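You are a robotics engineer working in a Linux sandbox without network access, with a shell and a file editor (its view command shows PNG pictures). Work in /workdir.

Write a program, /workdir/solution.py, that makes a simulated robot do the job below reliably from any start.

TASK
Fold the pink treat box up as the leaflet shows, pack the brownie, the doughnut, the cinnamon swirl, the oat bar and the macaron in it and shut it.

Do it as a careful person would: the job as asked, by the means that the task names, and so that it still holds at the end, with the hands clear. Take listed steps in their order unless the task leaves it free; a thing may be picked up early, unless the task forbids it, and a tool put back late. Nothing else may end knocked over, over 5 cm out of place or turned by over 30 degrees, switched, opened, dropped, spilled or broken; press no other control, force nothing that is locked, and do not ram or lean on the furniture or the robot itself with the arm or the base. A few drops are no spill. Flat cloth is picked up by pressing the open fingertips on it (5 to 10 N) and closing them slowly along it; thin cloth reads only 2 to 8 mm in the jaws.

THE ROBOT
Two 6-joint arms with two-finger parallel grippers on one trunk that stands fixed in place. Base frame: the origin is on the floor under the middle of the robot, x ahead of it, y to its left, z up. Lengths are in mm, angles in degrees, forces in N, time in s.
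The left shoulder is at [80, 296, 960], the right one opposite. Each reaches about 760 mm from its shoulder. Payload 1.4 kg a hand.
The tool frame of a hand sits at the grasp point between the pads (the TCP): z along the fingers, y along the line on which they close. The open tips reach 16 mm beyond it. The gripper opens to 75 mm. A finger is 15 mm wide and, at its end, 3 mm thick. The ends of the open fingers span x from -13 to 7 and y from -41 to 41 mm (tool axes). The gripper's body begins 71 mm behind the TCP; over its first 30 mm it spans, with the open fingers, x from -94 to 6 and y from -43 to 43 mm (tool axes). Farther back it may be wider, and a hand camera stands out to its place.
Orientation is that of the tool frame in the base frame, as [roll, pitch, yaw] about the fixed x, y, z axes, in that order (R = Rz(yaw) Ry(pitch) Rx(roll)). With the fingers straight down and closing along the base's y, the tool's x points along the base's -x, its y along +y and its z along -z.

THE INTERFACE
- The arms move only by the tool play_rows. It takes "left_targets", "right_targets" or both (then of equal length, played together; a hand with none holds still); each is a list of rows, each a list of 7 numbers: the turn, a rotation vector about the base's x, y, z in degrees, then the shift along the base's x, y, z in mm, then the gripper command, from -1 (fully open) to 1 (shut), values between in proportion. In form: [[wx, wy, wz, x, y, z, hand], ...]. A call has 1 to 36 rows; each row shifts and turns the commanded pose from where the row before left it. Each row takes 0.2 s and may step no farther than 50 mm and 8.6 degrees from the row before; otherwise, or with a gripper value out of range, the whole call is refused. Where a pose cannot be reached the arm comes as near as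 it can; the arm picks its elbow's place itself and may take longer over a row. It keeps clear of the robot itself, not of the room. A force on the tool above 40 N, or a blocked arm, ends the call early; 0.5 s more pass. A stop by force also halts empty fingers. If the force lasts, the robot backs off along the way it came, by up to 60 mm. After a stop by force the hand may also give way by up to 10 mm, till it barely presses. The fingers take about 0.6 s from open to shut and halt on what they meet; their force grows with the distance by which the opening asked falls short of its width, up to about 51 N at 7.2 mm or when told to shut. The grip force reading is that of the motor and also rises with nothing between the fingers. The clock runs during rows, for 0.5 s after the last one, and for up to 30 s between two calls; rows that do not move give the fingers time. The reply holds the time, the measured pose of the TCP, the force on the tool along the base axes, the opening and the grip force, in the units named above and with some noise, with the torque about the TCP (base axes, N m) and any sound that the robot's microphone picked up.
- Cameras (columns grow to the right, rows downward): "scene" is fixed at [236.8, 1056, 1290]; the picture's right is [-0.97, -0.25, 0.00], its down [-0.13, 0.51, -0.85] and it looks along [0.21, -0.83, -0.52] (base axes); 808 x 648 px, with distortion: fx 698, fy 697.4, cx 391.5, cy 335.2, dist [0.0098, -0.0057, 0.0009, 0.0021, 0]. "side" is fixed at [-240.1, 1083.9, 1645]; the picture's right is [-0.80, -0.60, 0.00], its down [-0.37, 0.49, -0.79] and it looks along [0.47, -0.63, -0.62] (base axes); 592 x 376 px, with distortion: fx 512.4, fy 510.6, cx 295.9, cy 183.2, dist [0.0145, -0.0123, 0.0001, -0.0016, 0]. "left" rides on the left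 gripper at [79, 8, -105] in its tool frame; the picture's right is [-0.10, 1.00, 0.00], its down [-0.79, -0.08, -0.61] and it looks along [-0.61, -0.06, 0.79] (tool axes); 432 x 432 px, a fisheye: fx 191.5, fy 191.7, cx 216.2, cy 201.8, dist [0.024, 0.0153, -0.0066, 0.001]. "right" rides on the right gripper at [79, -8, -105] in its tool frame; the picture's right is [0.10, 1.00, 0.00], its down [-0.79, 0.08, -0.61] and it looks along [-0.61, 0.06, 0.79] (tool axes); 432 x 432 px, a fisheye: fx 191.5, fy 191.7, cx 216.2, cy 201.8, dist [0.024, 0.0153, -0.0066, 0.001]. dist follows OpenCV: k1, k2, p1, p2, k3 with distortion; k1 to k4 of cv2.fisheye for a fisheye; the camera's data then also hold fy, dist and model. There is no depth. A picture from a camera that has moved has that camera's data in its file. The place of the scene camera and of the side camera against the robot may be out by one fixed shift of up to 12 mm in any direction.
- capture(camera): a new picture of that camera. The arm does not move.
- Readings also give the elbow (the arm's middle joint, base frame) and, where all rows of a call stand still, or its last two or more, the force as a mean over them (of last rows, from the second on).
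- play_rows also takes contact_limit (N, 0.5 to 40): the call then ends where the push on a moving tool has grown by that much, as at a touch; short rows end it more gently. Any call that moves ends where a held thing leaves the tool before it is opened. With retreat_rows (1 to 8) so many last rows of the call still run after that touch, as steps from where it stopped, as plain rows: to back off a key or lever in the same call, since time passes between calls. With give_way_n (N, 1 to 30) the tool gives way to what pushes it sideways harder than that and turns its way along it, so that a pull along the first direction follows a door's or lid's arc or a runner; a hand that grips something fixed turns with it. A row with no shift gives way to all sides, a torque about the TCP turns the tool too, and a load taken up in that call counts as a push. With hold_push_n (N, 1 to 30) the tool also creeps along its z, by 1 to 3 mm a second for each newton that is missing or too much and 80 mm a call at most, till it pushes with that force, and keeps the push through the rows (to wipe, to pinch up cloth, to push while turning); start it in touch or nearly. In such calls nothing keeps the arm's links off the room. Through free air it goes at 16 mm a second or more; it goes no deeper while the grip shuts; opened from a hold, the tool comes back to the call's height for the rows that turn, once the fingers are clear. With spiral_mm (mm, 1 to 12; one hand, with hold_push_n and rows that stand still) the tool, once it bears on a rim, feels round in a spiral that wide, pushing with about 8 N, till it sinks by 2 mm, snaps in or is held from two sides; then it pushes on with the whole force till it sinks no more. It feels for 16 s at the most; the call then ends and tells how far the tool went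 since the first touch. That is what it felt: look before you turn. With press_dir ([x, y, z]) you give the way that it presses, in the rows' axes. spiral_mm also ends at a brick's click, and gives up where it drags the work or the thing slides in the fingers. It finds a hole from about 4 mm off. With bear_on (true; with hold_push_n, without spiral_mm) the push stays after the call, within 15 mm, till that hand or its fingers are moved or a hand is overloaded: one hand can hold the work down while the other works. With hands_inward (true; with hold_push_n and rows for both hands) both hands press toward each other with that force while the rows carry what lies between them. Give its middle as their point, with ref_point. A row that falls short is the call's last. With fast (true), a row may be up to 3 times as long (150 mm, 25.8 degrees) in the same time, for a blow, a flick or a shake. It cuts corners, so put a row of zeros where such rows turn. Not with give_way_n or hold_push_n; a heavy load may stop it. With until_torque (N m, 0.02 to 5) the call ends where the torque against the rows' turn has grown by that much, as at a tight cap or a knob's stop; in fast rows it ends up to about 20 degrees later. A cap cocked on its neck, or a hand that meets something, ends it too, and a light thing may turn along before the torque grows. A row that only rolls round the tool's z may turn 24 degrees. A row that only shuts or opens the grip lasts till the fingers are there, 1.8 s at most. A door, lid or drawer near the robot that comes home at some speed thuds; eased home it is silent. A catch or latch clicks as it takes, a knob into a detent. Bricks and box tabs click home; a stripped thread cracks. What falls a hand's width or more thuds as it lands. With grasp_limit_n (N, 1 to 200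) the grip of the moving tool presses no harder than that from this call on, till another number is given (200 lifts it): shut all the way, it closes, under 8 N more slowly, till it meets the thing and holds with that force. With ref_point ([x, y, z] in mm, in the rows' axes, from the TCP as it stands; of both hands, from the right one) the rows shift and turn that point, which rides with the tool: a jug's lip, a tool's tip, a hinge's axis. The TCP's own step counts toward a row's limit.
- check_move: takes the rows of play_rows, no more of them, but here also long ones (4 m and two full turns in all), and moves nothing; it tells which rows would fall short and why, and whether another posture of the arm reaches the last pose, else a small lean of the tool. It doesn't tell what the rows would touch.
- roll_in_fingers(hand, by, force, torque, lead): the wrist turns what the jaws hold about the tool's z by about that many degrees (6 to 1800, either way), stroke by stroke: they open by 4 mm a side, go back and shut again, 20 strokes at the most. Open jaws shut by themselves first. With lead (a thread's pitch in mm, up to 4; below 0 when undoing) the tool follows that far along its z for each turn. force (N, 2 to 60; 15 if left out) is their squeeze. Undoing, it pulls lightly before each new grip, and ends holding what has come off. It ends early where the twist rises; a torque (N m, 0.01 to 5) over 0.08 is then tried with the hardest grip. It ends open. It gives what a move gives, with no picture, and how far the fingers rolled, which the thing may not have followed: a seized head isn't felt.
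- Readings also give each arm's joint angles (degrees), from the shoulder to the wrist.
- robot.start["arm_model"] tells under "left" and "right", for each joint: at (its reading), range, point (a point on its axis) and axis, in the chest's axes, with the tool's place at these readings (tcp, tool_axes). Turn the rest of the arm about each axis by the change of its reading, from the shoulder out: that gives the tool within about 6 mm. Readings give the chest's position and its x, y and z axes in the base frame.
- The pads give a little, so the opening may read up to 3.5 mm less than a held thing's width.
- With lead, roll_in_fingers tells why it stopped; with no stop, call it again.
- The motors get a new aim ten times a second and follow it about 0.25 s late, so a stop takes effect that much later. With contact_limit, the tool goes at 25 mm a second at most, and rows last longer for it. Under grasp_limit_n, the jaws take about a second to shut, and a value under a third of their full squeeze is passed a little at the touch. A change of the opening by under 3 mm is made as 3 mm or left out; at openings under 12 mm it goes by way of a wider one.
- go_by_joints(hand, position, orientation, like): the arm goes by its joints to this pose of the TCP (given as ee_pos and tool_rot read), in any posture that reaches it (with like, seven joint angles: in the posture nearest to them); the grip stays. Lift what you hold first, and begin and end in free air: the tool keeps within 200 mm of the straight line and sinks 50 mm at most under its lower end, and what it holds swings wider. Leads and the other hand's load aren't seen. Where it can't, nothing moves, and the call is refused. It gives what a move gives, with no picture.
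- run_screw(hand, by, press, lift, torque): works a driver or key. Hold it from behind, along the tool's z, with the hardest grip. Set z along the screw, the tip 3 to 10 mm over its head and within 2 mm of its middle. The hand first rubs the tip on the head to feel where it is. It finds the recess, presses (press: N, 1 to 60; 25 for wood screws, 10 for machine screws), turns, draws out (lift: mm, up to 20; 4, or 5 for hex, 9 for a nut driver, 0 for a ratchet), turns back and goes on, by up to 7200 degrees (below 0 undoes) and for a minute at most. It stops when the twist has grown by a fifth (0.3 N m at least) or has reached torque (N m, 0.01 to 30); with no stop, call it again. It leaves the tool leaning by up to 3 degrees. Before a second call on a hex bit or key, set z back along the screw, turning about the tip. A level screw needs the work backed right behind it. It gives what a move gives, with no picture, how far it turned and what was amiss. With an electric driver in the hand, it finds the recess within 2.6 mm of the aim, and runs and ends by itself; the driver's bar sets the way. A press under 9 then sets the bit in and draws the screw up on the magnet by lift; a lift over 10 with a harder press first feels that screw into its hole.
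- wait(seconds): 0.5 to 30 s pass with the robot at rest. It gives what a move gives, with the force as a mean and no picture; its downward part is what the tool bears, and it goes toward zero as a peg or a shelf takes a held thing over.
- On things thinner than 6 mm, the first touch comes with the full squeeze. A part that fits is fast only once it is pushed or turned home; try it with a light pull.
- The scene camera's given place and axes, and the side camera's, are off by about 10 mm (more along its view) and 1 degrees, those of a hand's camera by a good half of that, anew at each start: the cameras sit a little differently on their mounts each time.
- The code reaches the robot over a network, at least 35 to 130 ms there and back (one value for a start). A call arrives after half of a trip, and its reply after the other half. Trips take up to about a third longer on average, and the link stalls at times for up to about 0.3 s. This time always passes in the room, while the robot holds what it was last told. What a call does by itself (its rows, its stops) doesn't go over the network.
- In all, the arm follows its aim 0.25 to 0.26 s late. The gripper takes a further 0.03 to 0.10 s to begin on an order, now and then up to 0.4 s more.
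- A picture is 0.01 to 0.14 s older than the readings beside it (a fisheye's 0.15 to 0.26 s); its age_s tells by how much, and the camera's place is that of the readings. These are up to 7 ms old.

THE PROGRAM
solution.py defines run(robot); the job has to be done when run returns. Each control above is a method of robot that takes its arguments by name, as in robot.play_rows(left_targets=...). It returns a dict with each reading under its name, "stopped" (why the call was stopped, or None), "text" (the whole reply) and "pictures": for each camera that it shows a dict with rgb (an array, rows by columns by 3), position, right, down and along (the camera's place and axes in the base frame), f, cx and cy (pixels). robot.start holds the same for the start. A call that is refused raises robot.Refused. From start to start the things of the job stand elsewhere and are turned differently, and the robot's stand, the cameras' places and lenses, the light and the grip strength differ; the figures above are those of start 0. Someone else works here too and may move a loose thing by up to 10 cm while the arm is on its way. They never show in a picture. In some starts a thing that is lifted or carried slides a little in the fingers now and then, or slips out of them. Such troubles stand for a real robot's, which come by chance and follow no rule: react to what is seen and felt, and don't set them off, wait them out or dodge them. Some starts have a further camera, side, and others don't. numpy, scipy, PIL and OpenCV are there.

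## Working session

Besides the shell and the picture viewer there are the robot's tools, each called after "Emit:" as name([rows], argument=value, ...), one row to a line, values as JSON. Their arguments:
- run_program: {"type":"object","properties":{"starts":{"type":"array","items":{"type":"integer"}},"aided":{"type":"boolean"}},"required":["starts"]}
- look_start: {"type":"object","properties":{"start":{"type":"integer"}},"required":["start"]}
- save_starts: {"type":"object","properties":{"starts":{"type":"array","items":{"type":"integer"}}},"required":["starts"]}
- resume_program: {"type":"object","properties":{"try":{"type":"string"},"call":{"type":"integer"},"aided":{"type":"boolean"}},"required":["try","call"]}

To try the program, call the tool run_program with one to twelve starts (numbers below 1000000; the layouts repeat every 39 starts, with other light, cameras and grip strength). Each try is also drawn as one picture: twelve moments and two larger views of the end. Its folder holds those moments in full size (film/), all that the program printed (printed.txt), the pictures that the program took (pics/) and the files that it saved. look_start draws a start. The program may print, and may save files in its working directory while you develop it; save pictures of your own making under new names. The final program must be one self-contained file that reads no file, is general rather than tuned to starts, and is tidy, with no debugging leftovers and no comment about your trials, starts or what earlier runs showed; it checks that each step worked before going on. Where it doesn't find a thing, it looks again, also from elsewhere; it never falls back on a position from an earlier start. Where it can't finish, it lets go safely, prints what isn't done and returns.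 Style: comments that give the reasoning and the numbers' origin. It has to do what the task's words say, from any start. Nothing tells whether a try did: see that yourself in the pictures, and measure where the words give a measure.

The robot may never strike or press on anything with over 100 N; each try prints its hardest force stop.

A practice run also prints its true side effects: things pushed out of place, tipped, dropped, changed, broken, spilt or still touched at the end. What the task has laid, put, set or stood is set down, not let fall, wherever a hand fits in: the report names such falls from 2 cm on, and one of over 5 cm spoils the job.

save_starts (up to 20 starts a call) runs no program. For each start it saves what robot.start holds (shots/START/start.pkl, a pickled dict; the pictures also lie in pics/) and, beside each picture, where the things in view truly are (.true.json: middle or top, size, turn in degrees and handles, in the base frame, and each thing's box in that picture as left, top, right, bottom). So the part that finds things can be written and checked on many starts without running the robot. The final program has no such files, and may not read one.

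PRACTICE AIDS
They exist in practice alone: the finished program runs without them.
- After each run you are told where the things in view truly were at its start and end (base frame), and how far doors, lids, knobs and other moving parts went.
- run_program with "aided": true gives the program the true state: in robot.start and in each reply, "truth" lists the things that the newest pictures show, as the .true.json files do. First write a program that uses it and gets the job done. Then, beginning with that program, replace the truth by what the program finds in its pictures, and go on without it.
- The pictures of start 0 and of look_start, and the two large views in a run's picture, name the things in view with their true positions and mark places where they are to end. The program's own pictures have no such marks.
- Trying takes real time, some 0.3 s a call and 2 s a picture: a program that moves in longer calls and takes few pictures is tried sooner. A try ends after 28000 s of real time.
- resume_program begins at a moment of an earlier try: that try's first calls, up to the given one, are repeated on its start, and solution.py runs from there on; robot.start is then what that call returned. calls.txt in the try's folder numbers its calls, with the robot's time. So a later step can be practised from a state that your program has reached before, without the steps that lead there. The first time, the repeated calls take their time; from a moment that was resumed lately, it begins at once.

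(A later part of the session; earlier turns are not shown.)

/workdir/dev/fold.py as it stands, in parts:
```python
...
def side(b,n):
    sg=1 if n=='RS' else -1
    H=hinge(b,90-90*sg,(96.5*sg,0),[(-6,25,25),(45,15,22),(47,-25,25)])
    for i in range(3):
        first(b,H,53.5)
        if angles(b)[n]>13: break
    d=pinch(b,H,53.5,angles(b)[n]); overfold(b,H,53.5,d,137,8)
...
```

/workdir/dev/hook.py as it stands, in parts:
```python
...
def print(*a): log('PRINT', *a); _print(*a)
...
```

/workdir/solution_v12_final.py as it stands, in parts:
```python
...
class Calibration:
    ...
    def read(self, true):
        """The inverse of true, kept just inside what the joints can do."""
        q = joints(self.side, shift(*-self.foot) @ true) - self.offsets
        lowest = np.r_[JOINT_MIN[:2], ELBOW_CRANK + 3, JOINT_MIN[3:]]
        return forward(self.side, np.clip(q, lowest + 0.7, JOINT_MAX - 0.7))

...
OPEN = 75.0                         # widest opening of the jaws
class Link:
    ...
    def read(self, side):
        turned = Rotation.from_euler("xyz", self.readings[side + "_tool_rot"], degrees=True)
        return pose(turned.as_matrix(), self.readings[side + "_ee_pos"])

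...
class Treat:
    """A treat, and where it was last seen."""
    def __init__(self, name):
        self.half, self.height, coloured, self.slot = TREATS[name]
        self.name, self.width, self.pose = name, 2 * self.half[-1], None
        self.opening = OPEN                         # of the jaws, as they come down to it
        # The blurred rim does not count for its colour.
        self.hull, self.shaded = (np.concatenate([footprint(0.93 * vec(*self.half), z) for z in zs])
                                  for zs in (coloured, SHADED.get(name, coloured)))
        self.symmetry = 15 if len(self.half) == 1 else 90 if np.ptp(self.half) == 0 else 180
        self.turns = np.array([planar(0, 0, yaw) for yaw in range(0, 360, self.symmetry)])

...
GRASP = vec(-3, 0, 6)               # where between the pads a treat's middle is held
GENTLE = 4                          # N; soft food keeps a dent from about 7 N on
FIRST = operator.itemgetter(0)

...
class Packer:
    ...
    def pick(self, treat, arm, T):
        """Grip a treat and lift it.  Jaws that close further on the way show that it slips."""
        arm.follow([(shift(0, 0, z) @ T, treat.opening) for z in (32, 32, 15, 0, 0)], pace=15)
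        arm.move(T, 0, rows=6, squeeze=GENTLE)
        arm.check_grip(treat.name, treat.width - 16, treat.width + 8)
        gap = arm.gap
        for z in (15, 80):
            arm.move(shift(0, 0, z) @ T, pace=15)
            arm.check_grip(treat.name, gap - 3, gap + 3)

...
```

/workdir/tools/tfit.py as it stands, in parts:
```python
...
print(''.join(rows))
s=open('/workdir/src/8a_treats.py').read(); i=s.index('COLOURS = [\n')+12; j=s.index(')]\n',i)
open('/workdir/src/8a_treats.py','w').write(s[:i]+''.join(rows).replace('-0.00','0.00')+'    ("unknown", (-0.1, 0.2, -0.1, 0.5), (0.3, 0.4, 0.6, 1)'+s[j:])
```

Emit:
resume_program(try="137_start291", call=662, aided=true)

```text
start 291: the program ran to its end; ended at 1392 s after 158 calls; force stops 0; side effects: doughnut broken; picture: runs/140_start291/film.png
truly, at the start (base frame, mm): pink treat box middle [505.0, 288.0, 741.0], turned 33.0 degrees; brownie middle [454.0, 19.0, 766.0], turned -87.0 degrees; pink treat box inside top [504.0, 289.0, 743.0], turned 33.0 degrees; doughnut middle [539.0, 17.0, 763.0], turned -91.0 degrees; cinnamon swirl middle [624.0, 15.0, 763.0], turned -51.0 degrees; oat bar middle [475.0, -84.0, 763.0], turned -4.0 degrees; macaron middle [595.0, -87.0, 764.0], turned -91.0 degrees; pink treat box left side middle [403.0, 220.0, 741.0], turned to 0.0 degrees (shut 90.0, open 0.0); pink treat box left back ear middle [345.0, 308.0, 741.0], turned to 0.0 degrees (shut 90.0, open 0.0); pink treat box left front ear middle [461.0, 132.0, 741.0], turned to -0.0 degrees (shut 90.0, open 0.0); pink treat box left lid wing middle [296.0, 401.0, 741.0], turned to 0.0 degrees (shut 90.0, open 0.0); pink treat box back wall middle [447.0, 376.0, 741.0], turned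 to -0.0 degrees (shut 90.0, open 0.0); pink treat box front wall middle [564.0, 200.0, 741.0], turned to -0.0 degrees (shut 90.0, open 0.0); pink treat box lid middle [392.0, 460.0, 741.0], turned to -0.0 degrees (shut 90.0, open 0.0); pink treat box wall top middle [580.0, 175.0, 741.0], turned to -0.0 degrees (shut 90.0, open 0.0); pink treat box inner wall middle [596.0, 150.0, 741.0], turned to -0.0 degrees (shut 90.0, open 0.0)
truly, at the end (base frame, mm): pink treat box middle [410.0, 167.0, 741.0], turned 0.0 degrees; brownie middle [451.0, 24.0, 766.0], turned -74.0 degrees; pink treat box inside top [410.0, 169.0, 743.0], turned 0.0 degrees; doughnut middle [532.0, 22.0, 763.0], turned -98.0 degrees; cinnamon swirl middle [624.0, 15.0, 763.0], turned -51.0 degrees; oat bar middle [475.0, -84.0, 763.0], turned -4.0 degrees; macaron middle [595.0, -87.0, 764.0], turned -91.0 degrees; pink treat box front wall middle [411.0, 88.0, 768.0], turned to 89.5 degrees (shut 90.0, open 0.0); pink treat box right front ear middle [478.0, 92.0, 768.0], turned to 89.6 degrees (shut 90.0, open 0.0); pink treat box wall top middle [411.0, 91.0, 795.0], turned to 88.5 degrees (shut 90.0, open 0.0); pink treat box inner wall middle [411.0, 95.0, 769.0], turned to 90.8 degrees (shut 90.0, open 0.0); serving board middle [536.0, -38.0, 746.0], turned -91.0 degrees; pink treat box right side middle [507.0, 168.0, 768.0], turned to 89.6 degrees (shut 90.0, open 0.0); pink treat box left side middle [314.0, 167.0, 768.0], turned to 89.6 degrees (shut 90.0, open 0.0); pink treat box right back ear middle [478.0, 244.0, 768.0], turned to 88.4 degrees (shut 90.0, open 0.0); pink treat box left back ear middle [343.0, 244.0, 768.0], turned to 87.9 degrees (shut 90.0, open 0.0)
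truly, parts that move: pink treat box left side turns from 90 (shut) to 0 (open) degrees: 0 at the start, 0 to 89.6 on the way, 89.6 at the end; pink treat box left back ear turns from 90 (shut) to 0 (open) degrees: 0 at the start, 0 to 87.9 on the way, 87.9 at the end; pink treat box left front ear turns from 90 (shut) to 0 (open) degrees: -0 at the start, -0 to -0 on the way, -0 at the end; pink treat box left lid wing turns from 90 (shut) to 0 (open) degrees: 0 at the start, 0 to 0 on the way, 0 at the end; pink treat box back wall turns from 90 (shut) to 0 (open) degrees: -0 at the start, -0 to 27.1 on the way, 27.1 at the end; pink treat box front wall turns from 90 (shut) to 0 (open) degrees: -0 at the start, -0 to 89.5 on the way, 89.5 at the end; pink treat box lid turns from 90 (shut) to 0 (open) degrees: -0 at the start, -0 to -0 on the way, -0 at the end; pink treat box wall top turns from 90 (shut) to 0 (open) degrees: -0 at the start, -0 to 88.5 on the way, 88.5 at the end
d 1 41.8/1.0 41.8/1.2 41.8/0.8 41.8/1.0 41.8/1.6
d 1.5 36.2/3.0 37.0/5.4 37.0/4.9 37.0/4.9 37.0/5.7
d 2 38.6/3.3 38.6/3.4 38.6/2.7 38.6/3.6 38.6/2.8
d 2 38.4/2.9 38.4/3.1 38.4/2.9 38.4/3.8 38.4/3.3
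d 2 40.8/1.6 40.8/1.6 40.8/1.5 40.8/1.6 40.8/2.0
d 2.5 40.3/2.6 40.6/1.7 40.6/1.7 40.3/1.6 40.3/1.7
d 2.5 40.1/2.2 40.1/2.6 40.1/2.0 40.1/2.3 40.1/2.1
d 2.5 39.6/3.0 39.6/2.7 39.6/2.3 39.6/2.8 39.6/2.7
d 3 39.6/2.8 39.6/2.8 39.6/2.7 39.6/2.9 39.6/3.1
d 3 40.1/2.1 40.1/2.4 40.1/2.1 40.1/2.6 40.1/2.2
d 3 39.6/2.2 39.6/2.4 39.6/2.8 39.6/2.6 39.6/2.5
d 3 39.6/3.2 39.6/2.6 39.6/3.3 39.6/2.7 39.6/3.0
d70 1 47.0/2.0 47.0/1.6 47.0/1.4 47.0/0.8 47.0/1.7
d70 2 45.6/1.5 45.6/2.0 45.6/2.6 45.6/2.4 45.6/2.5
d70 2 45.1/1.8 45.1/2.0 45.1/2.1 45.1/2.4 45.1/1.7
d70 2.5 42.2/4.1 42.5/4.0 42.5/4.2 42.5/3.5 42.5/3.7
d70 3 43.4/3.5 43.4/3.4 43.4/2.4 43.4/3.1 43.4/3.0
d70 3 43.4/3.1 43.4/3.4 43.4/3.2 43.4/2.8 43.4/2.7
d70 4 43.4/3.1 43.4/2.8 43.4/2.5 43.4/2.7 43.4/3.4
d70 4 43.2/3.2 43.2/2.6 43.2/2.9 43.2/2.5 43.2/2.6
b 2 44.2/2.9 44.2/2.4 44.2/3.4 44.2/2.6 44.2/2.7
b 3 43.2/3.3 43.2/3.6 43.2/4.0 43.2/3.9 43.2/4.0
b 3 43.4/3.9 43.4/3.8 43.4/3.4 43.4/4.6 43.4/3.2
b 4 44.6/2.7 44.6/2.5 44.6/2.3 44.6/2.1 44.6/3.1
b 4 44.9/2.2 44.9/2.5 44.9/2.6 44.9/2.2 44.9/2.1
```

```bash
cd /workdir; cp solution_v12_final.py solution.py
```

```text
(no output)
```

```bash
cd /workdir && diff -rq src src_v12; python3 - <<'E'
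p='src/8b_pack.py'; s=open(p).read()
line='GENTLE = 4                          # N; soft food keeps a dent from about 7 N on\n'
assert line in s
s=s.replace(line,'').replace('squeeze=GENTLE','squeeze=treat.squeeze'); open(p,'w').write(s)
p='src/8a_treats.py'; s=open(p).read()
old='        self.opening = OPEN                         # of the jaws, as they come down to it\n'
assert old in s
s=s.replace(old,old+'''        # In N.  Soft food keeps a dent from about 7 N on, and the limited grip tightens in steps of
        # 3 mm or more, which on the yielding doughnut can pass the limit by 3 N.
        self.squeeze = 3 if name == "doughnut" else 4
'''); open(p,'w').write(s)
E
sed -i 's/squeeze=GENTLE/squeeze=treat.squeeze/' dev/hook.py
python3 tools/build.py final && diff solution_v12_final.py solution.py; grep -c GENTLE solution.py; python3 tools/names.py 2>&1 | tail -3; cp -r src src_v13; cp solution.py solution_v13_final.py; python3 -c "
import importlib.util as u
s=u.spec_from_file_location('s','solution.py'); m=u.module_from_spec(s); s.loader.exec_module(m); print({n:m.Treat(n).squeeze for n in m.TREATS})"
```

```text
2195 lines; longest 103
1332a1333,1335
>         # In N.  Soft food keeps a dent from about 7 N on, and the limited grip tightens in steps of
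>         # 3 mm or more, which on the yielding doughnut can pass the limit by 3 N.
>         self.squeeze = 3 if name == "doughnut" else 4
1439d1441
< GENTLE = 4                          # N; soft food keeps a dent from about 7 N on
1692c1694
<         arm.move(T, 0, rows=6, squeeze=GENTLE)
---
>         arm.move(T, 0, rows=6, squeeze=treat.squeeze)
1720c1722
<             arm.travel(shift(0, 0, 42) @ entry, 0, 92, pace=25, squeeze=GENTLE)
---
>             arm.travel(shift(0, 0, 42) @ entry, 0, 92, pace=25, squeeze=treat.squeeze)
1742c1744
<                     arm.move(arm.now, squeeze=GENTLE)
---
>                     arm.move(arm.now, squeeze=treat.squeeze)
1744c1746
<                     arm.travel(shift(0, 0, 10) @ taken, 0, 92, pace=20, squeeze=GENTLE)
---
>                     arm.travel(shift(0, 0, 10) @ taken, 0, 92, pace=20, squeeze=treat.squeeze)
0
{'macaron': 4, 'cinnamon swirl': 4, 'doughnut': 3, 'oat bar': 4, 'brownie': 4}
```

Emit:
run_program(starts=[302,303,304,305,306,307,308,309,310,311,312,330])

```text
start 302: the program ran to its end; ended at 1359 s after 830 calls; force stops 0; side effects: none; picture: runs/141_start302/film.png
truly, at the start (base frame, mm): pink treat box middle [403.0, 165.0, 741.0], turned 7.0 degrees; brownie middle [378.0, -80.0, 766.0], turned -90.0 degrees; pink treat box inside top [403.0, 166.0, 743.0], turned 7.0 degrees; doughnut middle [462.0, -85.0, 763.0], turned -94.0 degrees; cinnamon swirl middle [547.0, -91.0, 763.0], turned -54.0 degrees; oat bar middle [394.0, -184.0, 763.0], turned -7.0 degrees; macaron middle [514.0, -192.0, 764.0], turned -94.0 degrees; pink treat box left side middle [281.0, 150.0, 741.0], turned to 0.0 degrees (shut 90.0, open 0.0); pink treat box left front ear middle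 [294.0, 46.0, 741.0], turned to -0.0 degrees (shut 90.0, open 0.0); pink treat box front wall middle [416.0, 60.0, 741.0], turned to -0.0 degrees (shut 90.0, open 0.0); pink treat box left back ear middle [269.0, 254.0, 741.0], turned to 0.0 degrees (shut 90.0, open 0.0); pink treat box wall top middle [420.0, 30.0, 741.0], turned to -0.0 degrees (shut 90.0, open 0.0); pink treat box back wall middle [391.0, 270.0, 741.0], turned to -0.0 degrees (shut 90.0, open 0.0); pink treat box inner wall middle [423.0, 1.0, 741.0], turned to -0.0 degrees (shut 90.0, open 0.0); serving board middle [457.0, -140.0, 746.0], turned -94.0 degrees; pink treat box right side middle [526.0, 179.0, 741.0], turned to 0.0 degrees (shut 90.0, open 0.0)
truly, at the end (base frame, mm): pink treat box middle [397.0, 83.0, 741.0], turned -2.0 degrees; brownie middle [350.0, 69.0, 757.0], turned -2.0 degrees; pink treat box inside top [398.0, 85.0, 743.0], turned -2.0 degrees; doughnut middle [349.0, 127.0, 754.0], turned -125.0 degrees; cinnamon swirl middle [457.0, 123.0, 754.0], turned -41.0 degrees; oat bar middle [431.0, 64.0, 754.0], turned -3.0 degrees; macaron middle [402.0, 138.0, 755.0], turned -23.0 degrees; pink treat box left back ear middle [333.0, 162.0, 768.0], turned to 89.5 degrees (shut 90.0, open 0.0); pink treat box back wall middle [401.0, 162.0, 768.0], turned to 88.9 degrees (shut 90.0, open 0.0); serving board middle [457.0, -140.0, 746.0], turned -94.0 degrees; pink treat box right back ear middle [468.0, 156.0, 768.0], turned to 89.5 degrees (shut 90.0, open 0.0); pink treat box lid middle [398.0, 89.0, 794.0], turned to 91.5 degrees (shut 90.0, open 0.0); pink treat box left lid wing middle [307.0, 90.0, 774.0], turned to 94.7 degrees (shut 90.0, open 0.0); box leaflet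 middle [694.0, 315.0, 873.0], turned -81.0 degrees; pink treat box left side middle [301.0, 87.0, 768.0], turned to 89.3 degrees (shut 90.0, open 0.0); pink treat box wall top middle [394.0, 7.0, 795.0], turned to 88.3 degrees (shut 90.0, open 0.0)
truly, parts that move: pink treat box left side turns from 90 (shut) to 0 (open) degrees: 0 at the start, 0 to 134.3 on the way, 89.3 at the end; pink treat box left front ear turns from 90 (shut) to 0 (open) degrees: -0 at the start, -0.2 to 152.9 on the way, 89.6 at the end; pink treat box front wall turns from 90 (shut) to 0 (open) degrees: -0 at the start, -0.1 to 90.7 on the way, 89.5 at the end; pink treat box left back ear turns from 90 (shut) to 0 (open) degrees: 0 at the start, -0.2 to 153.2 on the way, 89.5 at the end; pink treat box wall top turns from 90 (shut) to 0 (open) degrees: -0 at the start, -0 to 91.2 on the way, 88.3 at the end; pink treat box back wall turns from 90 (shut) to 0 (open) degrees: -0 at the start, -0.7 to 90.5 on the way, 88.9 at the end; pink treat box inner wall turns from 90 (shut) to 0 (open) degrees: -0 at the start, -0 to 125.6 on the way, 90.9 at the end; pink treat box right side turns from 90 (shut) to 0 (open) degrees: 0 at the start, 0 to 134.7 on the way, 89.5 at the end
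pack treat 3 of 5: right arm: stopped in row 5 (right hand): the held thing left the tool; the commanded pose is now the measured one
The box is folded, packed and shut.

start 303: the program ran to its end; ended at 1291 s after 807 calls; force stops 0; side effects: none; picture: runs/141_start303/film.png
truly, at the start (base frame, mm): pink treat box middle [471.0, 225.0, 741.0], turned -14.0 degrees; brownie middle [594.0, -189.0, 766.0], turned 99.0 degrees; pink treat box inside top [471.0, 226.0, 743.0], turned -14.0 degrees; doughnut middle [510.0, -197.0, 763.0], turned 95.0 degrees; cinnamon swirl middle [425.0, -204.0, 763.0], turned 135.0 degrees; oat bar middle [562.0, -88.0, 763.0], turned -178.0 degrees; macaron middle [442.0, -99.0, 764.0], turned 95.0 degrees; pink treat box left front ear middle [326.0, 152.0, 741.0], turned to -0.0 degrees (shut 90.0, open 0.0); pink treat box left side middle [351.0, 254.0, 741.0], turned to 0.0 degrees (shut 90.0, open 0.0); pink treat box front wall middle [445.0, 122.0, 741.0], turned to -0.0 degrees (shut 90.0, open 0.0); pink treat box wall top middle [438.0, 93.0, 741.0], turned to -0.0 degrees (shut 90.0, open 0.0); pink treat box inner wall middle [431.0, 64.0, 741.0], turned to -0.0 degrees (shut 90.0, open 0.0); pink treat box left back ear middle [377.0, 356.0, 741.0], turned to 0.0 degrees (shut 90.0, open 0.0); pink treat box right front ear middle [564.0, 93.0, 741.0], turned to -0.0 degrees (shut 90.0, open 0.0); pink treat box back wall middle [496.0, 327.0, 741.0], turned to -0.0 degrees (shut 90.0, open 0.0); pink treat box right side middle [590.0, 195.0, 741.0], turned to 0.0 degrees (shut 90.0, open 0.0)
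truly, at the end (base frame, mm): pink treat box middle [411.0, 76.0, 741.0], turned -3.0 degrees; brownie middle [361.0, 61.0, 757.0], turned 176.0 degrees; pink treat box inside top [411.0, 78.0, 743.0], turned -3.0 degrees; doughnut middle [362.0, 122.0, 754.0], turned 93.0 degrees; cinnamon swirl middle [466.0, 114.0, 754.0], turned 132.0 degrees; oat bar middle [440.0, 53.0, 754.0], turned 177.0 degrees; macaron middle [412.0, 120.0, 755.0], turned 170.0 degrees; pink treat box left back ear middle [348.0, 156.0, 768.0], turned to 89.5 degrees (shut 90.0, open 0.0); pink treat box back wall middle [415.0, 156.0, 768.0], turned to 87.7 degrees (shut 90.0, open 0.0); pink treat box right back ear middle [482.0, 148.0, 768.0], turned to 89.5 degrees (shut 90.0, open 0.0); serving board middle [506.0, -142.0, 746.0], turned 95.0 degrees; pink treat box lid middle [411.0, 83.0, 793.0], turned to 93.7 degrees (shut 90.0, open 0.0); pink treat box left lid wing middle [322.0, 86.0, 772.0], turned to 97.6 degrees (shut 90.0, open 0.0); pink treat box left side middle [314.0, 82.0, 768.0], turned to 89.5 degrees (shut 90.0, open 0.0); pink treat box wall top middle [406.0, 0.0, 795.0], turned to 87.5 degrees (shut 90.0, open 0.0); pink treat box right lid wing middle [502.0, 75.0, 772.0], turned to 93.0 degrees (shut 90.0, open 0.0)
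truly, parts that move: pink treat box left front ear turns from 90 (shut) to 0 (open) degrees: -0 at the start, -0.4 to 151.8 on the way, 89.6 at the end; pink treat box left side turns from 90 (shut) to 0 (open) degrees: 0 at the start, 0 to 134.4 on the way, 89.5 at the end; pink treat box front wall turns from 90 (shut) to 0 (open) degrees: -0 at the start, -0.1 to 91.2 on the way, 89.5 at the end; pink treat box wall top turns from 90 (shut) to 0 (open) degrees: -0 at the start, -0.1 to 91.7 on the way, 87.5 at the end; pink treat box inner wall turns from 90 (shut) to 0 (open) degrees: -0 at the start, -0 to 125.2 on the way, 91.7 at the end; pink treat box left back ear turns from 90 (shut) to 0 (open) degrees: 0 at the start, -0.4 to 154.3 on the way, 89.5 at the end; pink treat box right front ear turns from 90 (shut) to 0 (open) degrees: -0 at the start, -1.3 to 151 on the way, 89.6 at the end; pink treat box back wall turns from 90 (shut) to 0 (open) degrees: -0 at the start, -0.7 to 90.5 on the way, 87.7 at the end
The box is folded, packed and shut.

start 304: the program ran to its end; ended at 1331 s after 811 calls; force stops 0; side effects: none; picture: runs/141_start304/film.png
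truly, at the start (base frame, mm): pink treat box middle [430.0, 156.0, 741.0], turned 10.0 degrees; brownie middle [451.0, -120.0, 766.0], turned -91.0 degrees; pink treat box inside top [430.0, 157.0, 743.0], turned 10.0 degrees; doughnut middle [535.0, -127.0, 763.0], turned -95.0 degrees; cinnamon swirl middle [620.0, -135.0, 763.0], turned -55.0 degrees; oat bar middle [465.0, -225.0, 763.0], turned -8.0 degrees; macaron middle [584.0, -235.0, 764.0], turned -95.0 degrees; pink treat box left front ear middle [328.0, 31.0, 741.0], turned to -0.0 degrees (shut 90.0, open 0.0); pink treat box left side middle [309.0, 134.0, 741.0], turned to 0.0 degrees (shut 90.0, open 0.0); pink treat box front wall middle [449.0, 52.0, 741.0], turned to -0.0 degrees (shut 90.0, open 0.0); pink treat box wall top middle [454.0, 22.0, 741.0], turned to -0.0 degrees (shut 90.0, open 0.0); pink treat box inner wall middle [459.0, -7.0, 741.0], turned to -0.0 degrees (shut 90.0, open 0.0); pink treat box left back ear middle [291.0, 237.0, 741.0], turned to 0.0 degrees (shut 90.0, open 0.0); pink treat box back wall middle [412.0, 260.0, 741.0], turned to -0.0 degrees (shut 90.0, open 0.0); serving board middle [529.0, -182.0, 746.0], turned -95.0 degrees; pink treat box right front ear middle [570.0, 74.0, 741.0], turned to -0.0 degrees (shut 90.0, open 0.0)
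truly, at the end (base frame, mm): pink treat box middle [376.0, 58.0, 741.0], turned -1.0 degrees; brownie middle [328.0, 43.0, 757.0], turned -1.0 degrees; pink treat box inside top [376.0, 60.0, 743.0], turned -1.0 degrees; doughnut middle [325.0, 104.0, 754.0], turned -20.0 degrees; cinnamon swirl middle [437.0, 105.0, 754.0], turned -21.0 degrees; oat bar middle [411.0, 40.0, 754.0], turned -1.0 degrees; macaron middle [373.0, 107.0, 755.0], turned -6.0 degrees; pink treat box left back ear middle [310.0, 135.0, 768.0], turned to 89.6 degrees (shut 90.0, open 0.0); pink treat box back wall middle [377.0, 138.0, 768.0], turned to 89.1 degrees (shut 90.0, open 0.0); pink treat box right back ear middle [444.0, 133.0, 768.0], turned to 89.6 degrees (shut 90.0, open 0.0); serving board middle [529.0, -182.0, 746.0], turned -95.0 degrees; pink treat box lid middle [376.0, 64.0, 793.0], turned to 92.2 degrees (shut 90.0, open 0.0); pink treat box left lid wing middle [286.0, 62.0, 772.0], turned to 94.8 degrees (shut 90.0, open 0.0); pink treat box left side middle [279.0, 60.0, 768.0], turned to 89.4 degrees (shut 90.0, open 0.0); pink treat box wall top middle [375.0, -18.0, 795.0], turned to 88.7 degrees (shut 90.0, open 0.0); pink treat box left front ear middle [308.0, -17.0, 768.0], turned to 89.6 degrees (shut 90.0, open 0.0)
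truly, parts that move: pink treat box left front ear turns from 90 (shut) to 0 (open) degrees: -0 at the start, -0.7 to 154.7 on the way, 89.6 at the end; pink treat box left side turns from 90 (shut) to 0 (open) degrees: 0 at the start, 0 to 134.8 on the way, 89.4 at the end; pink treat box front wall turns from 90 (shut) to 0 (open) degrees: -0 at the start, -0.1 to 90.7 on the way, 89.5 at the end; pink treat box wall top turns from 90 (shut) to 0 (open) degrees: -0 at the start, -0 to 91 on the way, 88.7 at the end; pink treat box inner wall turns from 90 (shut) to 0 (open) degrees: -0 at the start, -0 to 126.4 on the way, 90.6 at the end; pink treat box left back ear turns from 90 (shut) to 0 (open) degrees: 0 at the start, -0.7 to 152.9 on the way, 89.6 at the end; pink treat box back wall turns from 90 (shut) to 0 (open) degrees: -0 at the start, -1 to 90.5 on the way, 89.1 at the end; pink treat box right front ear turns from 90 (shut) to 0 (open) degrees: -0 at the start, -0.4 to 153.8 on the way, 89.6 at the end
The box is folded, packed and shut.

start 305: the program ran to its end; ended at 1285 s after 775 calls; force stops 0; side effects: none; picture: runs/141_start305/film.png
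truly, at the start (base frame, mm): pink treat box middle [381.0, 222.0, 741.0], turned -14.0 degrees; brownie middle [373.0, -23.0, 766.0], turned -87.0 degrees; pink treat box inside top [382.0, 224.0, 743.0], turned -14.0 degrees; doughnut middle [458.0, -25.0, 763.0], turned -91.0 degrees; cinnamon swirl middle [543.0, -27.0, 763.0], turned -51.0 degrees; oat bar middle [394.0, -126.0, 763.0], turned -4.0 degrees; macaron middle [514.0, -129.0, 764.0], turned -91.0 degrees; pink treat box left side middle [262.0, 251.0, 741.0], turned to -0.0 degrees (shut 90.0, open 0.0); pink treat box front wall middle [357.0, 120.0, 741.0], turned to -0.0 degrees (shut 90.0, open 0.0); pink treat box left front ear middle [237.0, 149.0, 741.0], turned to -0.0 degrees (shut 90.0, open 0.0); pink treat box wall top middle [350.0, 91.0, 741.0], turned to -0.0 degrees (shut 90.0, open 0.0); pink treat box back wall middle [406.0, 325.0, 741.0], turned to -0.0 degrees (shut 90.0, open 0.0); serving board middle [455.0, -80.0, 746.0], turned -91.0 degrees; pink treat box left back ear middle [287.0, 353.0, 741.0], turned to 0.0 degrees (shut 90.0, open 0.0); pink treat box inner wall middle [343.0, 62.0, 741.0], turned to -0.0 degrees (shut 90.0, open 0.0); pink treat box right side middle [501.0, 193.0, 741.0], turned to 0.0 degrees (shut 90.0, open 0.0)
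truly, at the end (base frame, mm): pink treat box middle [388.0, 123.0, 741.0], turned -2.0 degrees; brownie middle [341.0, 107.0, 757.0], turned -1.0 degrees; pink treat box inside top [388.0, 124.0, 743.0], turned -2.0 degrees; doughnut middle [338.0, 164.0, 754.0], turned -90.0 degrees; cinnamon swirl middle [434.0, 156.0, 754.0], turned 20.0 degrees; oat bar middle [423.0, 102.0, 754.0], turned -2.0 degrees; macaron middle [388.0, 172.0, 755.0], turned -19.0 degrees; pink treat box left back ear middle [323.0, 200.0, 768.0], turned to 89.5 degrees (shut 90.0, open 0.0); pink treat box back wall middle [390.0, 203.0, 768.0], turned to 87.8 degrees (shut 90.0, open 0.0); pink treat box right back ear middle [457.0, 197.0, 768.0], turned to 89.5 degrees (shut 90.0, open 0.0); pink treat box lid middle [388.0, 130.0, 792.0], turned to 93.8 degrees (shut 90.0, open 0.0); pink treat box left lid wing middle [298.0, 129.0, 772.0], turned to 95.9 degrees (shut 90.0, open 0.0); pink treat box left side middle [291.0, 125.0, 768.0], turned to 89.5 degrees (shut 90.0, open 0.0); pink treat box right lid wing middle [477.0, 124.0, 772.0], turned to 98.4 degrees (shut 90.0, open 0.0); pink treat box right side middle [485.0, 120.0, 768.0], turned to 89.6 degrees (shut 90.0, open 0.0); serving board middle [455.0, -80.0, 746.0], turned -91.0 degrees
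truly, parts that move: pink treat box left side turns from 90 (shut) to 0 (open) degrees: -0 at the start, -0 to 134.4 on the way, 89.5 at the end; pink treat box front wall turns from 90 (shut) to 0 (open) degrees: -0 at the start, -0.1 to 91.1 on the way, 89.5 at the end; pink treat box left front ear turns from 90 (shut) to 0 (open) degrees: -0 at the start, -0.5 to 153.6 on the way, 89.6 at the end; pink treat box wall top turns from 90 (shut) to 0 (open) degrees: -0 at the start, -0.1 to 93.9 on the way, 88.4 at the end; pink treat box back wall turns from 90 (shut) to 0 (open) degrees: -0 at the start, -0.7 to 90.5 on the way, 87.8 at the end; pink treat box left back ear turns from 90 (shut) to 0 (open) degrees: 0 at the start, -0.5 to 153.9 on the way, 89.5 at the end; pink treat box inner wall turns from 90 (shut) to 0 (open) degrees: -0 at the start, -0 to 124.2 on the way, 90.8 at the end; pink treat box right side turns from 90 (shut) to 0 (open) degrees: 0 at the start, 0 to 134.8 on the way, 89.6 at the end
The box is folded, packed and shut.

start 306: the program ran to its end; ended at 1284 s after 793 calls; force stops 0; side effects: none; picture: runs/141_start306/film.png
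truly, at the start (base frame, mm): pink treat box middle [400.0, 278.0, 741.0], turned 7.0 degrees; brownie middle [222.0, -67.0, 766.0], turned -76.0 degrees; pink treat box inside top [400.0, 279.0, 743.0], turned 7.0 degrees; doughnut middle [305.0, -51.0, 763.0], turned -80.0 degrees; cinnamon swirl middle [389.0, -36.0, 763.0], turned -40.0 degrees; oat bar middle [263.0, -164.0, 763.0], turned 7.0 degrees; macaron middle [381.0, -142.0, 764.0], turned -80.0 degrees; serving board middle [313.0, -106.0, 746.0], turned -80.0 degrees; pink treat box left front ear middle [292.0, 158.0, 741.0], turned to -0.0 degrees (shut 90.0, open 0.0); pink treat box wall top middle [418.0, 143.0, 741.0], turned to -0.0 degrees (shut 90.0, open 0.0); pink treat box inner wall middle [421.0, 114.0, 741.0], turned to -0.0 degrees (shut 90.0, open 0.0); pink treat box front wall middle [414.0, 173.0, 741.0], turned to -0.0 degrees (shut 90.0, open 0.0); pink treat box left side middle [278.0, 262.0, 741.0], turned to 0.0 degrees (shut 90.0, open 0.0); pink treat box right front ear middle [536.0, 189.0, 741.0], turned to -0.0 degrees (shut 90.0, open 0.0); pink treat box left back ear middle [265.0, 366.0, 741.0], turned to 0.0 degrees (shut 90.0, open 0.0); pink treat box right side middle [523.0, 293.0, 741.0], turned to 0.0 degrees (shut 90.0, open 0.0)
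truly, at the end (base frame, mm): pink treat box middle [391.0, 104.0, 741.0], turned -2.0 degrees; brownie middle [343.0, 86.0, 757.0], turned 179.0 degrees; pink treat box inside top [391.0, 106.0, 743.0], turned -2.0 degrees; doughnut middle [341.0, 146.0, 754.0], turned -79.0 degrees; cinnamon swirl middle [445.0, 138.0, 754.0], turned -41.0 degrees; oat bar middle [422.0, 80.0, 754.0], turned -3.0 degrees; macaron middle [392.0, 151.0, 755.0], turned -7.0 degrees; pink treat box left back ear middle [326.0, 182.0, 768.0], turned to 89.5 degrees (shut 90.0, open 0.0); pink treat box back wall middle [393.0, 184.0, 768.0], turned to 87.7 degrees (shut 90.0, open 0.0); pink treat box right back ear middle [461.0, 178.0, 768.0], turned to 89.5 degrees (shut 90.0, open 0.0); serving board middle [313.0, -106.0, 746.0], turned -80.0 degrees; pink treat box lid middle [391.0, 111.0, 794.0], turned to 92.8 degrees (shut 90.0, open 0.0); pink treat box left lid wing middle [302.0, 110.0, 774.0], turned to 96.3 degrees (shut 90.0, open 0.0); pink treat box left side middle [295.0, 106.0, 768.0], turned to 89.4 degrees (shut 90.0, open 0.0); pink treat box right lid wing middle [481.0, 105.0, 774.0], turned to 97.9 degrees (shut 90.0, open 0.0); pink treat box right side middle [488.0, 101.0, 768.0], turned to 89.6 degrees (shut 90.0, open 0.0)
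truly, parts that move: pink treat box left front ear turns from 90 (shut) to 0 (open) degrees: -0 at the start, -0 to 154 on the way, 89.6 at the end; pink treat box wall top turns from 90 (shut) to 0 (open) degrees: -0 at the start, -0.1 to 89.8 on the way, 88.3 at the end; pink treat box inner wall turns from 90 (shut) to 0 (open) degrees: -0 at the start, -0 to 126.3 on the way, 90.9 at the end; pink treat box front wall turns from 90 (shut) to 0 (open) degrees: -0 at the start, -0.1 to 90.7 on the way, 89.5 at the end; pink treat box left side turns from 90 (shut) to 0 (open) degrees: 0 at the start, 0 to 134.2 on the way, 89.4 at the end; pink treat box right front ear turns from 90 (shut) to 0 (open) degrees: -0 at the start, -0.7 to 151.5 on the way, 89.6 at the end; pink treat box left back ear turns from 90 (shut) to 0 (open) degrees: 0 at the start, -0.3 to 153.7 on the way, 89.5 at the end; pink treat box right side turns from 90 (shut) to 0 (open) degrees: 0 at the start, 0 to 134.8 on the way, 89.6 at the end
The box is folded, packed and shut.

start 307: the program ran to its end; ended at 1250 s after 781 calls; force stops 0; side effects: none; picture: runs/141_start307/film.png
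truly, at the start (base frame, mm): pink treat box middle [470.0, 197.0, 741.0], turned -5.0 degrees; brownie middle [410.0, -74.0, 766.0], turned -82.0 degrees; pink treat box inside top [470.0, 199.0, 743.0], turned -5.0 degrees; doughnut middle [495.0, -67.0, 763.0], turned -86.0 degrees; cinnamon swirl middle [580.0, -61.0, 763.0], turned -46.0 degrees; oat bar middle [441.0, -175.0, 763.0], turned 1.0 degrees; macaron middle [561.0, -166.0, 764.0], turned -86.0 degrees; pink treat box left front ear middle [339.0, 102.0, 741.0], turned to -0.0 degrees (shut 90.0, open 0.0); serving board middle [497.0, -122.0, 746.0], turned -86.0 degrees; pink treat box left side middle [347.0, 207.0, 741.0], turned to 0.0 degrees (shut 90.0, open 0.0); pink treat box front wall middle [461.0, 92.0, 741.0], turned to -0.0 degrees (shut 90.0, open 0.0); pink treat box wall top middle [459.0, 62.0, 741.0], turned to -0.0 degrees (shut 90.0, open 0.0); pink treat box left back ear middle [356.0, 311.0, 741.0], turned to 0.0 degrees (shut 90.0, open 0.0); pink treat box inner wall middle [457.0, 32.0, 741.0], turned to -0.0 degrees (shut 90.0, open 0.0); pink treat box back wall middle [478.0, 302.0, 741.0], turned to -0.0 degrees (shut 90.0, open 0.0); pink treat box left lid wing middle [374.0, 415.0, 741.0], turned to 0.0 degrees (shut 90.0, open 0.0)
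truly, at the end (base frame, mm): pink treat box middle [383.0, 92.0, 741.0], turned -1.0 degrees; brownie middle [334.0, 76.0, 757.0], turned -1.0 degrees; pink treat box inside top [383.0, 93.0, 743.0], turned -1.0 degrees; doughnut middle [337.0, 134.0, 754.0], turned -67.0 degrees; cinnamon swirl middle [437.0, 132.0, 754.0], turned -61.0 degrees; oat bar middle [415.0, 72.0, 754.0], turned -1.0 degrees; macaron middle [383.0, 141.0, 755.0], turned -12.0 degrees; pink treat box left back ear middle [317.0, 168.0, 768.0], turned to 89.5 degrees (shut 90.0, open 0.0); pink treat box back wall middle [384.0, 172.0, 768.0], turned to 87.7 degrees (shut 90.0, open 0.0); pink treat box right back ear middle [452.0, 167.0, 768.0], turned to 89.5 degrees (shut 90.0, open 0.0); pink treat box lid middle [383.0, 99.0, 794.0], turned to 92.9 degrees (shut 90.0, open 0.0); pink treat box left lid wing middle [293.0, 97.0, 773.0], turned to 94.0 degrees (shut 90.0, open 0.0); serving board middle [497.0, -122.0, 746.0], turned -86.0 degrees; pink treat box left side middle [287.0, 93.0, 768.0], turned to 89.4 degrees (shut 90.0, open 0.0); pink treat box right lid wing middle [472.0, 94.0, 774.0], turned to 99.5 degrees (shut 90.0, open 0.0); pink treat box right side middle [480.0, 90.0, 768.0], turned to 89.7 degrees (shut 90.0, open 0.0)
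truly, parts that move: pink treat box left front ear turns from 90 (shut) to 0 (open) degrees: -0 at the start, -0.5 to 154.6 on the way, 89.6 at the end; pink treat box left side turns from 90 (shut) to 0 (open) degrees: 0 at the start, 0 to 134.6 on the way, 89.4 at the end; pink treat box front wall turns from 90 (shut) to 0 (open) degrees: -0 at the start, -0.1 to 90.8 on the way, 89.5 at the end; pink treat box wall top turns from 90 (shut) to 0 (open) degrees: -0 at the start, -0.1 to 90 on the way, 88.4 at the end; pink treat box left back ear turns from 90 (shut) to 0 (open) degrees: 0 at the start, -0.5 to 153.7 on the way, 89.5 at the end; pink treat box inner wall turns from 90 (shut) to 0 (open) degrees: -0 at the start, -0 to 126.1 on the way, 90.8 at the end; pink treat box back wall turns from 90 (shut) to 0 (open) degrees: -0 at the start, -0.6 to 90.5 on the way, 87.7 at the end; pink treat box left lid wing turns from 90 (shut) to 0 (open) degrees: 0 at the start, 0 to 159.1 on the way, 94 at the end
The box is folded, packed and shut.

start 308: the program ran to its end; ended at 1377 s after 855 calls; force stops 3, the hardest at 51 N; side effects: none; picture: runs/141_start308/film.png
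truly, at the start (base frame, mm): pink treat box middle [408.0, 330.0, 741.0], turned 10.0 degrees; brownie middle [450.0, -68.0, 766.0], turned 105.0 degrees; pink treat box inside top [408.0, 331.0, 743.0], turned 10.0 degrees; doughnut middle [367.0, -85.0, 763.0], turned 101.0 degrees; cinnamon swirl middle [283.0, -101.0, 763.0], turned 141.0 degrees; oat bar middle [407.0, 29.0, 763.0], turned -172.0 degrees; macaron middle [289.0, 5.0, 764.0], turned 101.0 degrees; pink treat box left front ear middle [305.0, 205.0, 741.0], turned to -0.0 degrees (shut 90.0, open 0.0); pink treat box left side middle [287.0, 308.0, 741.0], turned to 0.0 degrees (shut 90.0, open 0.0); pink treat box front wall middle [427.0, 225.0, 741.0], turned to -0.0 degrees (shut 90.0, open 0.0); pink treat box wall top middle [432.0, 196.0, 741.0], turned to -0.0 degrees (shut 90.0, open 0.0); pink treat box inner wall middle [437.0, 167.0, 741.0], turned to -0.0 degrees (shut 90.0, open 0.0); pink treat box left back ear middle [269.0, 412.0, 741.0], turned to 0.0 degrees (shut 90.0, open 0.0); pink treat box back wall middle [390.0, 434.0, 741.0], turned to -0.0 degrees (shut 90.0, open 0.0); pink treat box right front ear middle [548.0, 248.0, 741.0], turned to -0.0 degrees (shut 90.0, open 0.0); pink treat box right side middle [530.0, 351.0, 741.0], turned to 0.0 degrees (shut 90.0, open 0.0)
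truly, at the end (base frame, mm): pink treat box middle [368.0, 130.0, 741.0], turned 9.0 degrees; brownie middle [361.0, 166.0, 757.0], turned 100.0 degrees; pink treat box inside top [368.0, 132.0, 743.0], turned 9.0 degrees; doughnut middle [306.0, 161.0, 754.0], turned 21.0 degrees; cinnamon swirl middle [414.0, 176.0, 754.0], turned 2.0 degrees; oat bar middle [402.0, 114.0, 754.0], turned -171.0 degrees; macaron middle [309.0, 73.0, 754.0], turned -5.0 degrees; pink treat box back wall middle [356.0, 208.0, 768.0], turned to 90.0 degrees (shut 90.0, open 0.0); pink treat box left back ear middle [290.0, 194.0, 768.0], turned to 89.6 degrees (shut 90.0, open 0.0); pink treat box right back ear middle [423.0, 216.0, 768.0], turned to 89.6 degrees (shut 90.0, open 0.0); pink treat box lid middle [368.0, 135.0, 793.0], turned to 91.0 degrees (shut 90.0, open 0.0); pink treat box left lid wing middle [277.0, 117.0, 773.0], turned to 89.7 degrees (shut 90.0, open 0.0); pink treat box right lid wing middle [456.0, 146.0, 773.0], turned to 98.8 degrees (shut 90.0, open 0.0); pink treat box left side middle [273.0, 115.0, 768.0], turned to 89.3 degrees (shut 90.0, open 0.0); pink treat box right side middle [464.0, 145.0, 768.0], turned to 89.3 degrees (shut 90.0, open 0.0); serving board middle [359.0, -49.0, 746.0], turned 99.0 degrees
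truly, parts that move: pink treat box left front ear turns from 90 (shut) to 0 (open) degrees: -0 at the start, -1 to 154.2 on the way, 89.6 at the end; pink treat box left side turns from 90 (shut) to 0 (open) degrees: 0 at the start, 0 to 135 on the way, 89.3 at the end; pink treat box front wall turns from 90 (shut) to 0 (open) degrees: -0 at the start, -0.1 to 91.2 on the way, 89.5 at the end; pink treat box wall top turns from 90 (shut) to 0 (open) degrees: -0 at the start, -0.2 to 91.2 on the way, 87.3 at the end; pink treat box inner wall turns from 90 (shut) to 0 (open) degrees: -0 at the start, -0 to 123.9 on the way, 92 at the end; pink treat box left back ear turns from 90 (shut) to 0 (open) degrees: 0 at the start, -1 to 153.6 on the way, 89.6 at the end; pink treat box back wall turns from 90 (shut) to 0 (open) degrees: -0 at the start, -0.5 to 90.5 on the way, 90 at the end; pink treat box right front ear turns from 90 (shut) to 0 (open) degrees: -0 at the start, -0.7 to 153.7 on the way, 89.6 at the end
pack treat 1 of 5: left arm: stopped in row 22 (left hand): the held thing left the tool; the commanded pose is now the measured one
The macaron lies in the box, but not in its place.
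pack treat 1 of 5: left arm: stopped in row 7 (left hand): the force on the tool passed its limit at 51 N (the readings are from after the stop); the commanded pose is now the measured one
The macaron lies in the box, but not in its place.
pack treat 1 of 5: left arm: stopped in row 6 (left hand): the force on the tool passed its limit at 50 N (the readings are from after the stop); the commanded pose is now the measured one
The macaron lies in the box, but not in its place.
The box is folded, packed and shut.

start 309: the program ran to its end; ended at 1314 s after 794 calls; force stops 0; side effects: none; picture: runs/141_start309/film.png
truly, at the start (base frame, mm): pink treat box middle [472.0, 172.0, 741.0], turned 12.0 degrees; brownie middle [406.0, -130.0, 766.0], turned -83.0 degrees; pink treat box inside top [471.0, 174.0, 743.0], turned 12.0 degrees; doughnut middle [491.0, -125.0, 763.0], turned -87.0 degrees; cinnamon swirl middle [576.0, -121.0, 763.0], turned -47.0 degrees; oat bar middle [435.0, -231.0, 763.0], turned 0.0 degrees; macaron middle [554.0, -225.0, 764.0], turned -87.0 degrees; pink treat box left side middle [351.0, 146.0, 741.0], turned to 0.0 degrees (shut 90.0, open 0.0); pink treat box left front ear middle [374.0, 43.0, 741.0], turned to -0.0 degrees (shut 90.0, open 0.0); serving board middle [492.0, -180.0, 746.0], turned -87.0 degrees; pink treat box left back ear middle [329.0, 249.0, 741.0], turned to 0.0 degrees (shut 90.0, open 0.0); pink treat box front wall middle [494.0, 69.0, 741.0], turned to -0.0 degrees (shut 90.0, open 0.0); pink treat box wall top middle [500.0, 39.0, 741.0], turned to -0.0 degrees (shut 90.0, open 0.0); pink treat box back wall middle [449.0, 275.0, 741.0], turned to -0.0 degrees (shut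 90.0, open 0.0); pink treat box inner wall middle [507.0, 11.0, 741.0], turned to -0.0 degrees (shut 90.0, open 0.0); pink treat box left lid wing middle [318.0, 353.0, 741.0], turned to 0.0 degrees (shut 90.0, open 0.0)
truly, at the end (base frame, mm): pink treat box middle [404.0, 79.0, 741.0], turned -2.0 degrees; brownie middle [355.0, 64.0, 757.0], turned -2.0 degrees; pink treat box inside top [404.0, 80.0, 743.0], turned -2.0 degrees; doughnut middle [355.0, 123.0, 754.0], turned -85.0 degrees; cinnamon swirl middle [463.0, 119.0, 754.0], turned -33.0 degrees; oat bar middle [436.0, 59.0, 754.0], turned -3.0 degrees; macaron middle [404.0, 126.0, 755.0], turned -14.0 degrees; pink treat box left back ear middle [339.0, 157.0, 768.0], turned to 89.5 degrees (shut 90.0, open 0.0); pink treat box back wall middle [407.0, 159.0, 768.0], turned to 87.7 degrees (shut 90.0, open 0.0); serving board middle [492.0, -180.0, 746.0], turned -87.0 degrees; pink treat box right back ear middle [474.0, 152.0, 768.0], turned to 89.5 degrees (shut 90.0, open 0.0); pink treat box lid middle [404.0, 86.0, 793.0], turned to 93.4 degrees (shut 90.0, open 0.0); pink treat box left lid wing middle [314.0, 86.0, 773.0], turned to 96.8 degrees (shut 90.0, open 0.0); pink treat box left side middle [307.0, 83.0, 768.0], turned to 89.5 degrees (shut 90.0, open 0.0); pink treat box right lid wing middle [493.0, 79.0, 773.0], turned to 99.2 degrees (shut 90.0, open 0.0); pink treat box right side middle [500.0, 75.0, 768.0], turned to 89.8 degrees (shut 90.0, open 0.0)
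truly, parts that move: pink treat box left side turns from 90 (shut) to 0 (open) degrees: 0 at the start, 0 to 134.5 on the way, 89.5 at the end; pink treat box left front ear turns from 90 (shut) to 0 (open) degrees: -0 at the start, -0.4 to 149.2 on the way, 89.6 at the end; pink treat box left back ear turns from 90 (shut) to 0 (open) degrees: 0 at the start, -0.4 to 153.5 on the way, 89.5 at the end; pink treat box front wall turns from 90 (shut) to 0 (open) degrees: -0 at the start, -0.1 to 90.8 on the way, 89.5 at the end; pink treat box wall top turns from 90 (shut) to 0 (open) degrees: -0 at the start, -0.1 to 89.4 on the way, 87.9 at the end; pink treat box back wall turns from 90 (shut) to 0 (open) degrees: -0 at the start, -1.1 to 90.5 on the way, 87.7 at the end; pink treat box inner wall turns from 90 (shut) to 0 (open) degrees: -0 at the start, -0 to 125.5 on the way, 91.4 at the end; pink treat box left lid wing turns from 90 (shut) to 0 (open) degrees: 0 at the start, 0 to 163.6 on the way, 96.8 at the end
The box is folded, packed and shut.

start 310: the program ran to its end; ended at 1276 s after 787 calls; force stops 0; side effects: none; picture: runs/141_start310/film.png
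truly, at the start (base frame, mm): pink treat box middle [347.0, 326.0, 741.0], turned -4.0 degrees; brownie middle [295.0, -6.0, 766.0], turned -74.0 degrees; pink treat box inside top [347.0, 328.0, 743.0], turned -4.0 degrees; doughnut middle [377.0, 12.0, 763.0], turned -78.0 degrees; cinnamon swirl middle [461.0, 30.0, 763.0], turned -38.0 degrees; oat bar middle [339.0, -102.0, 763.0], turned 9.0 degrees; macaron middle [456.0, -76.0, 764.0], turned -78.0 degrees; pink treat box front wall middle [340.0, 221.0, 741.0], turned to -0.0 degrees (shut 90.0, open 0.0); pink treat box wall top middle [338.0, 191.0, 741.0], turned to -0.0 degrees (shut 90.0, open 0.0); pink treat box inner wall middle [336.0, 161.0, 741.0], turned to -0.0 degrees (shut 90.0, open 0.0); pink treat box left front ear middle [217.0, 230.0, 741.0], turned to -0.0 degrees (shut 90.0, open 0.0); pink treat box right front ear middle [463.0, 213.0, 741.0], turned to -0.0 degrees (shut 90.0, open 0.0); pink treat box left side middle [224.0, 335.0, 741.0], turned to 0.0 degrees (shut 90.0, open 0.0); pink treat box right side middle [470.0, 317.0, 741.0], turned to 0.0 degrees (shut 90.0, open 0.0); pink treat box back wall middle [355.0, 432.0, 741.0], turned to -0.0 degrees (shut 90.0, open 0.0); pink treat box left back ear middle [232.0, 440.0, 741.0], turned to 0.0 degrees (shut 90.0, open 0.0)
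truly, at the end (base frame, mm): pink treat box middle [376.0, 150.0, 741.0], turned 2.0 degrees; brownie middle [330.0, 127.0, 757.0], turned -88.0 degrees; pink treat box inside top [376.0, 151.0, 743.0], turned 2.0 degrees; doughnut middle [324.0, 187.0, 754.0], turned -90.0 degrees; cinnamon swirl middle [427.0, 193.0, 754.0], turned 55.0 degrees; oat bar middle [405.0, 131.0, 754.0], turned 3.0 degrees; macaron middle [372.0, 188.0, 755.0], turned 0.0 degrees; pink treat box left back ear middle [306.0, 223.0, 768.0], turned to 89.6 degrees (shut 90.0, open 0.0); pink treat box back wall middle [373.0, 229.0, 768.0], turned to 89.3 degrees (shut 90.0, open 0.0); pink treat box right back ear middle [440.0, 228.0, 768.0], turned to 89.6 degrees (shut 90.0, open 0.0); pink treat box lid middle [376.0, 155.0, 793.0], turned to 92.0 degrees (shut 90.0, open 0.0); pink treat box left lid wing middle [286.0, 149.0, 773.0], turned to 97.2 degrees (shut 90.0, open 0.0); pink treat box left side middle [279.0, 146.0, 768.0], turned to 89.4 degrees (shut 90.0, open 0.0); pink treat box right lid wing middle [464.0, 156.0, 773.0], turned to 99.2 degrees (shut 90.0, open 0.0); pink treat box right side middle [473.0, 153.0, 768.0], turned to 89.4 degrees (shut 90.0, open 0.0); pink treat box wall top middle [379.0, 74.0, 795.0], turned to 87.5 degrees (shut 90.0, open 0.0)
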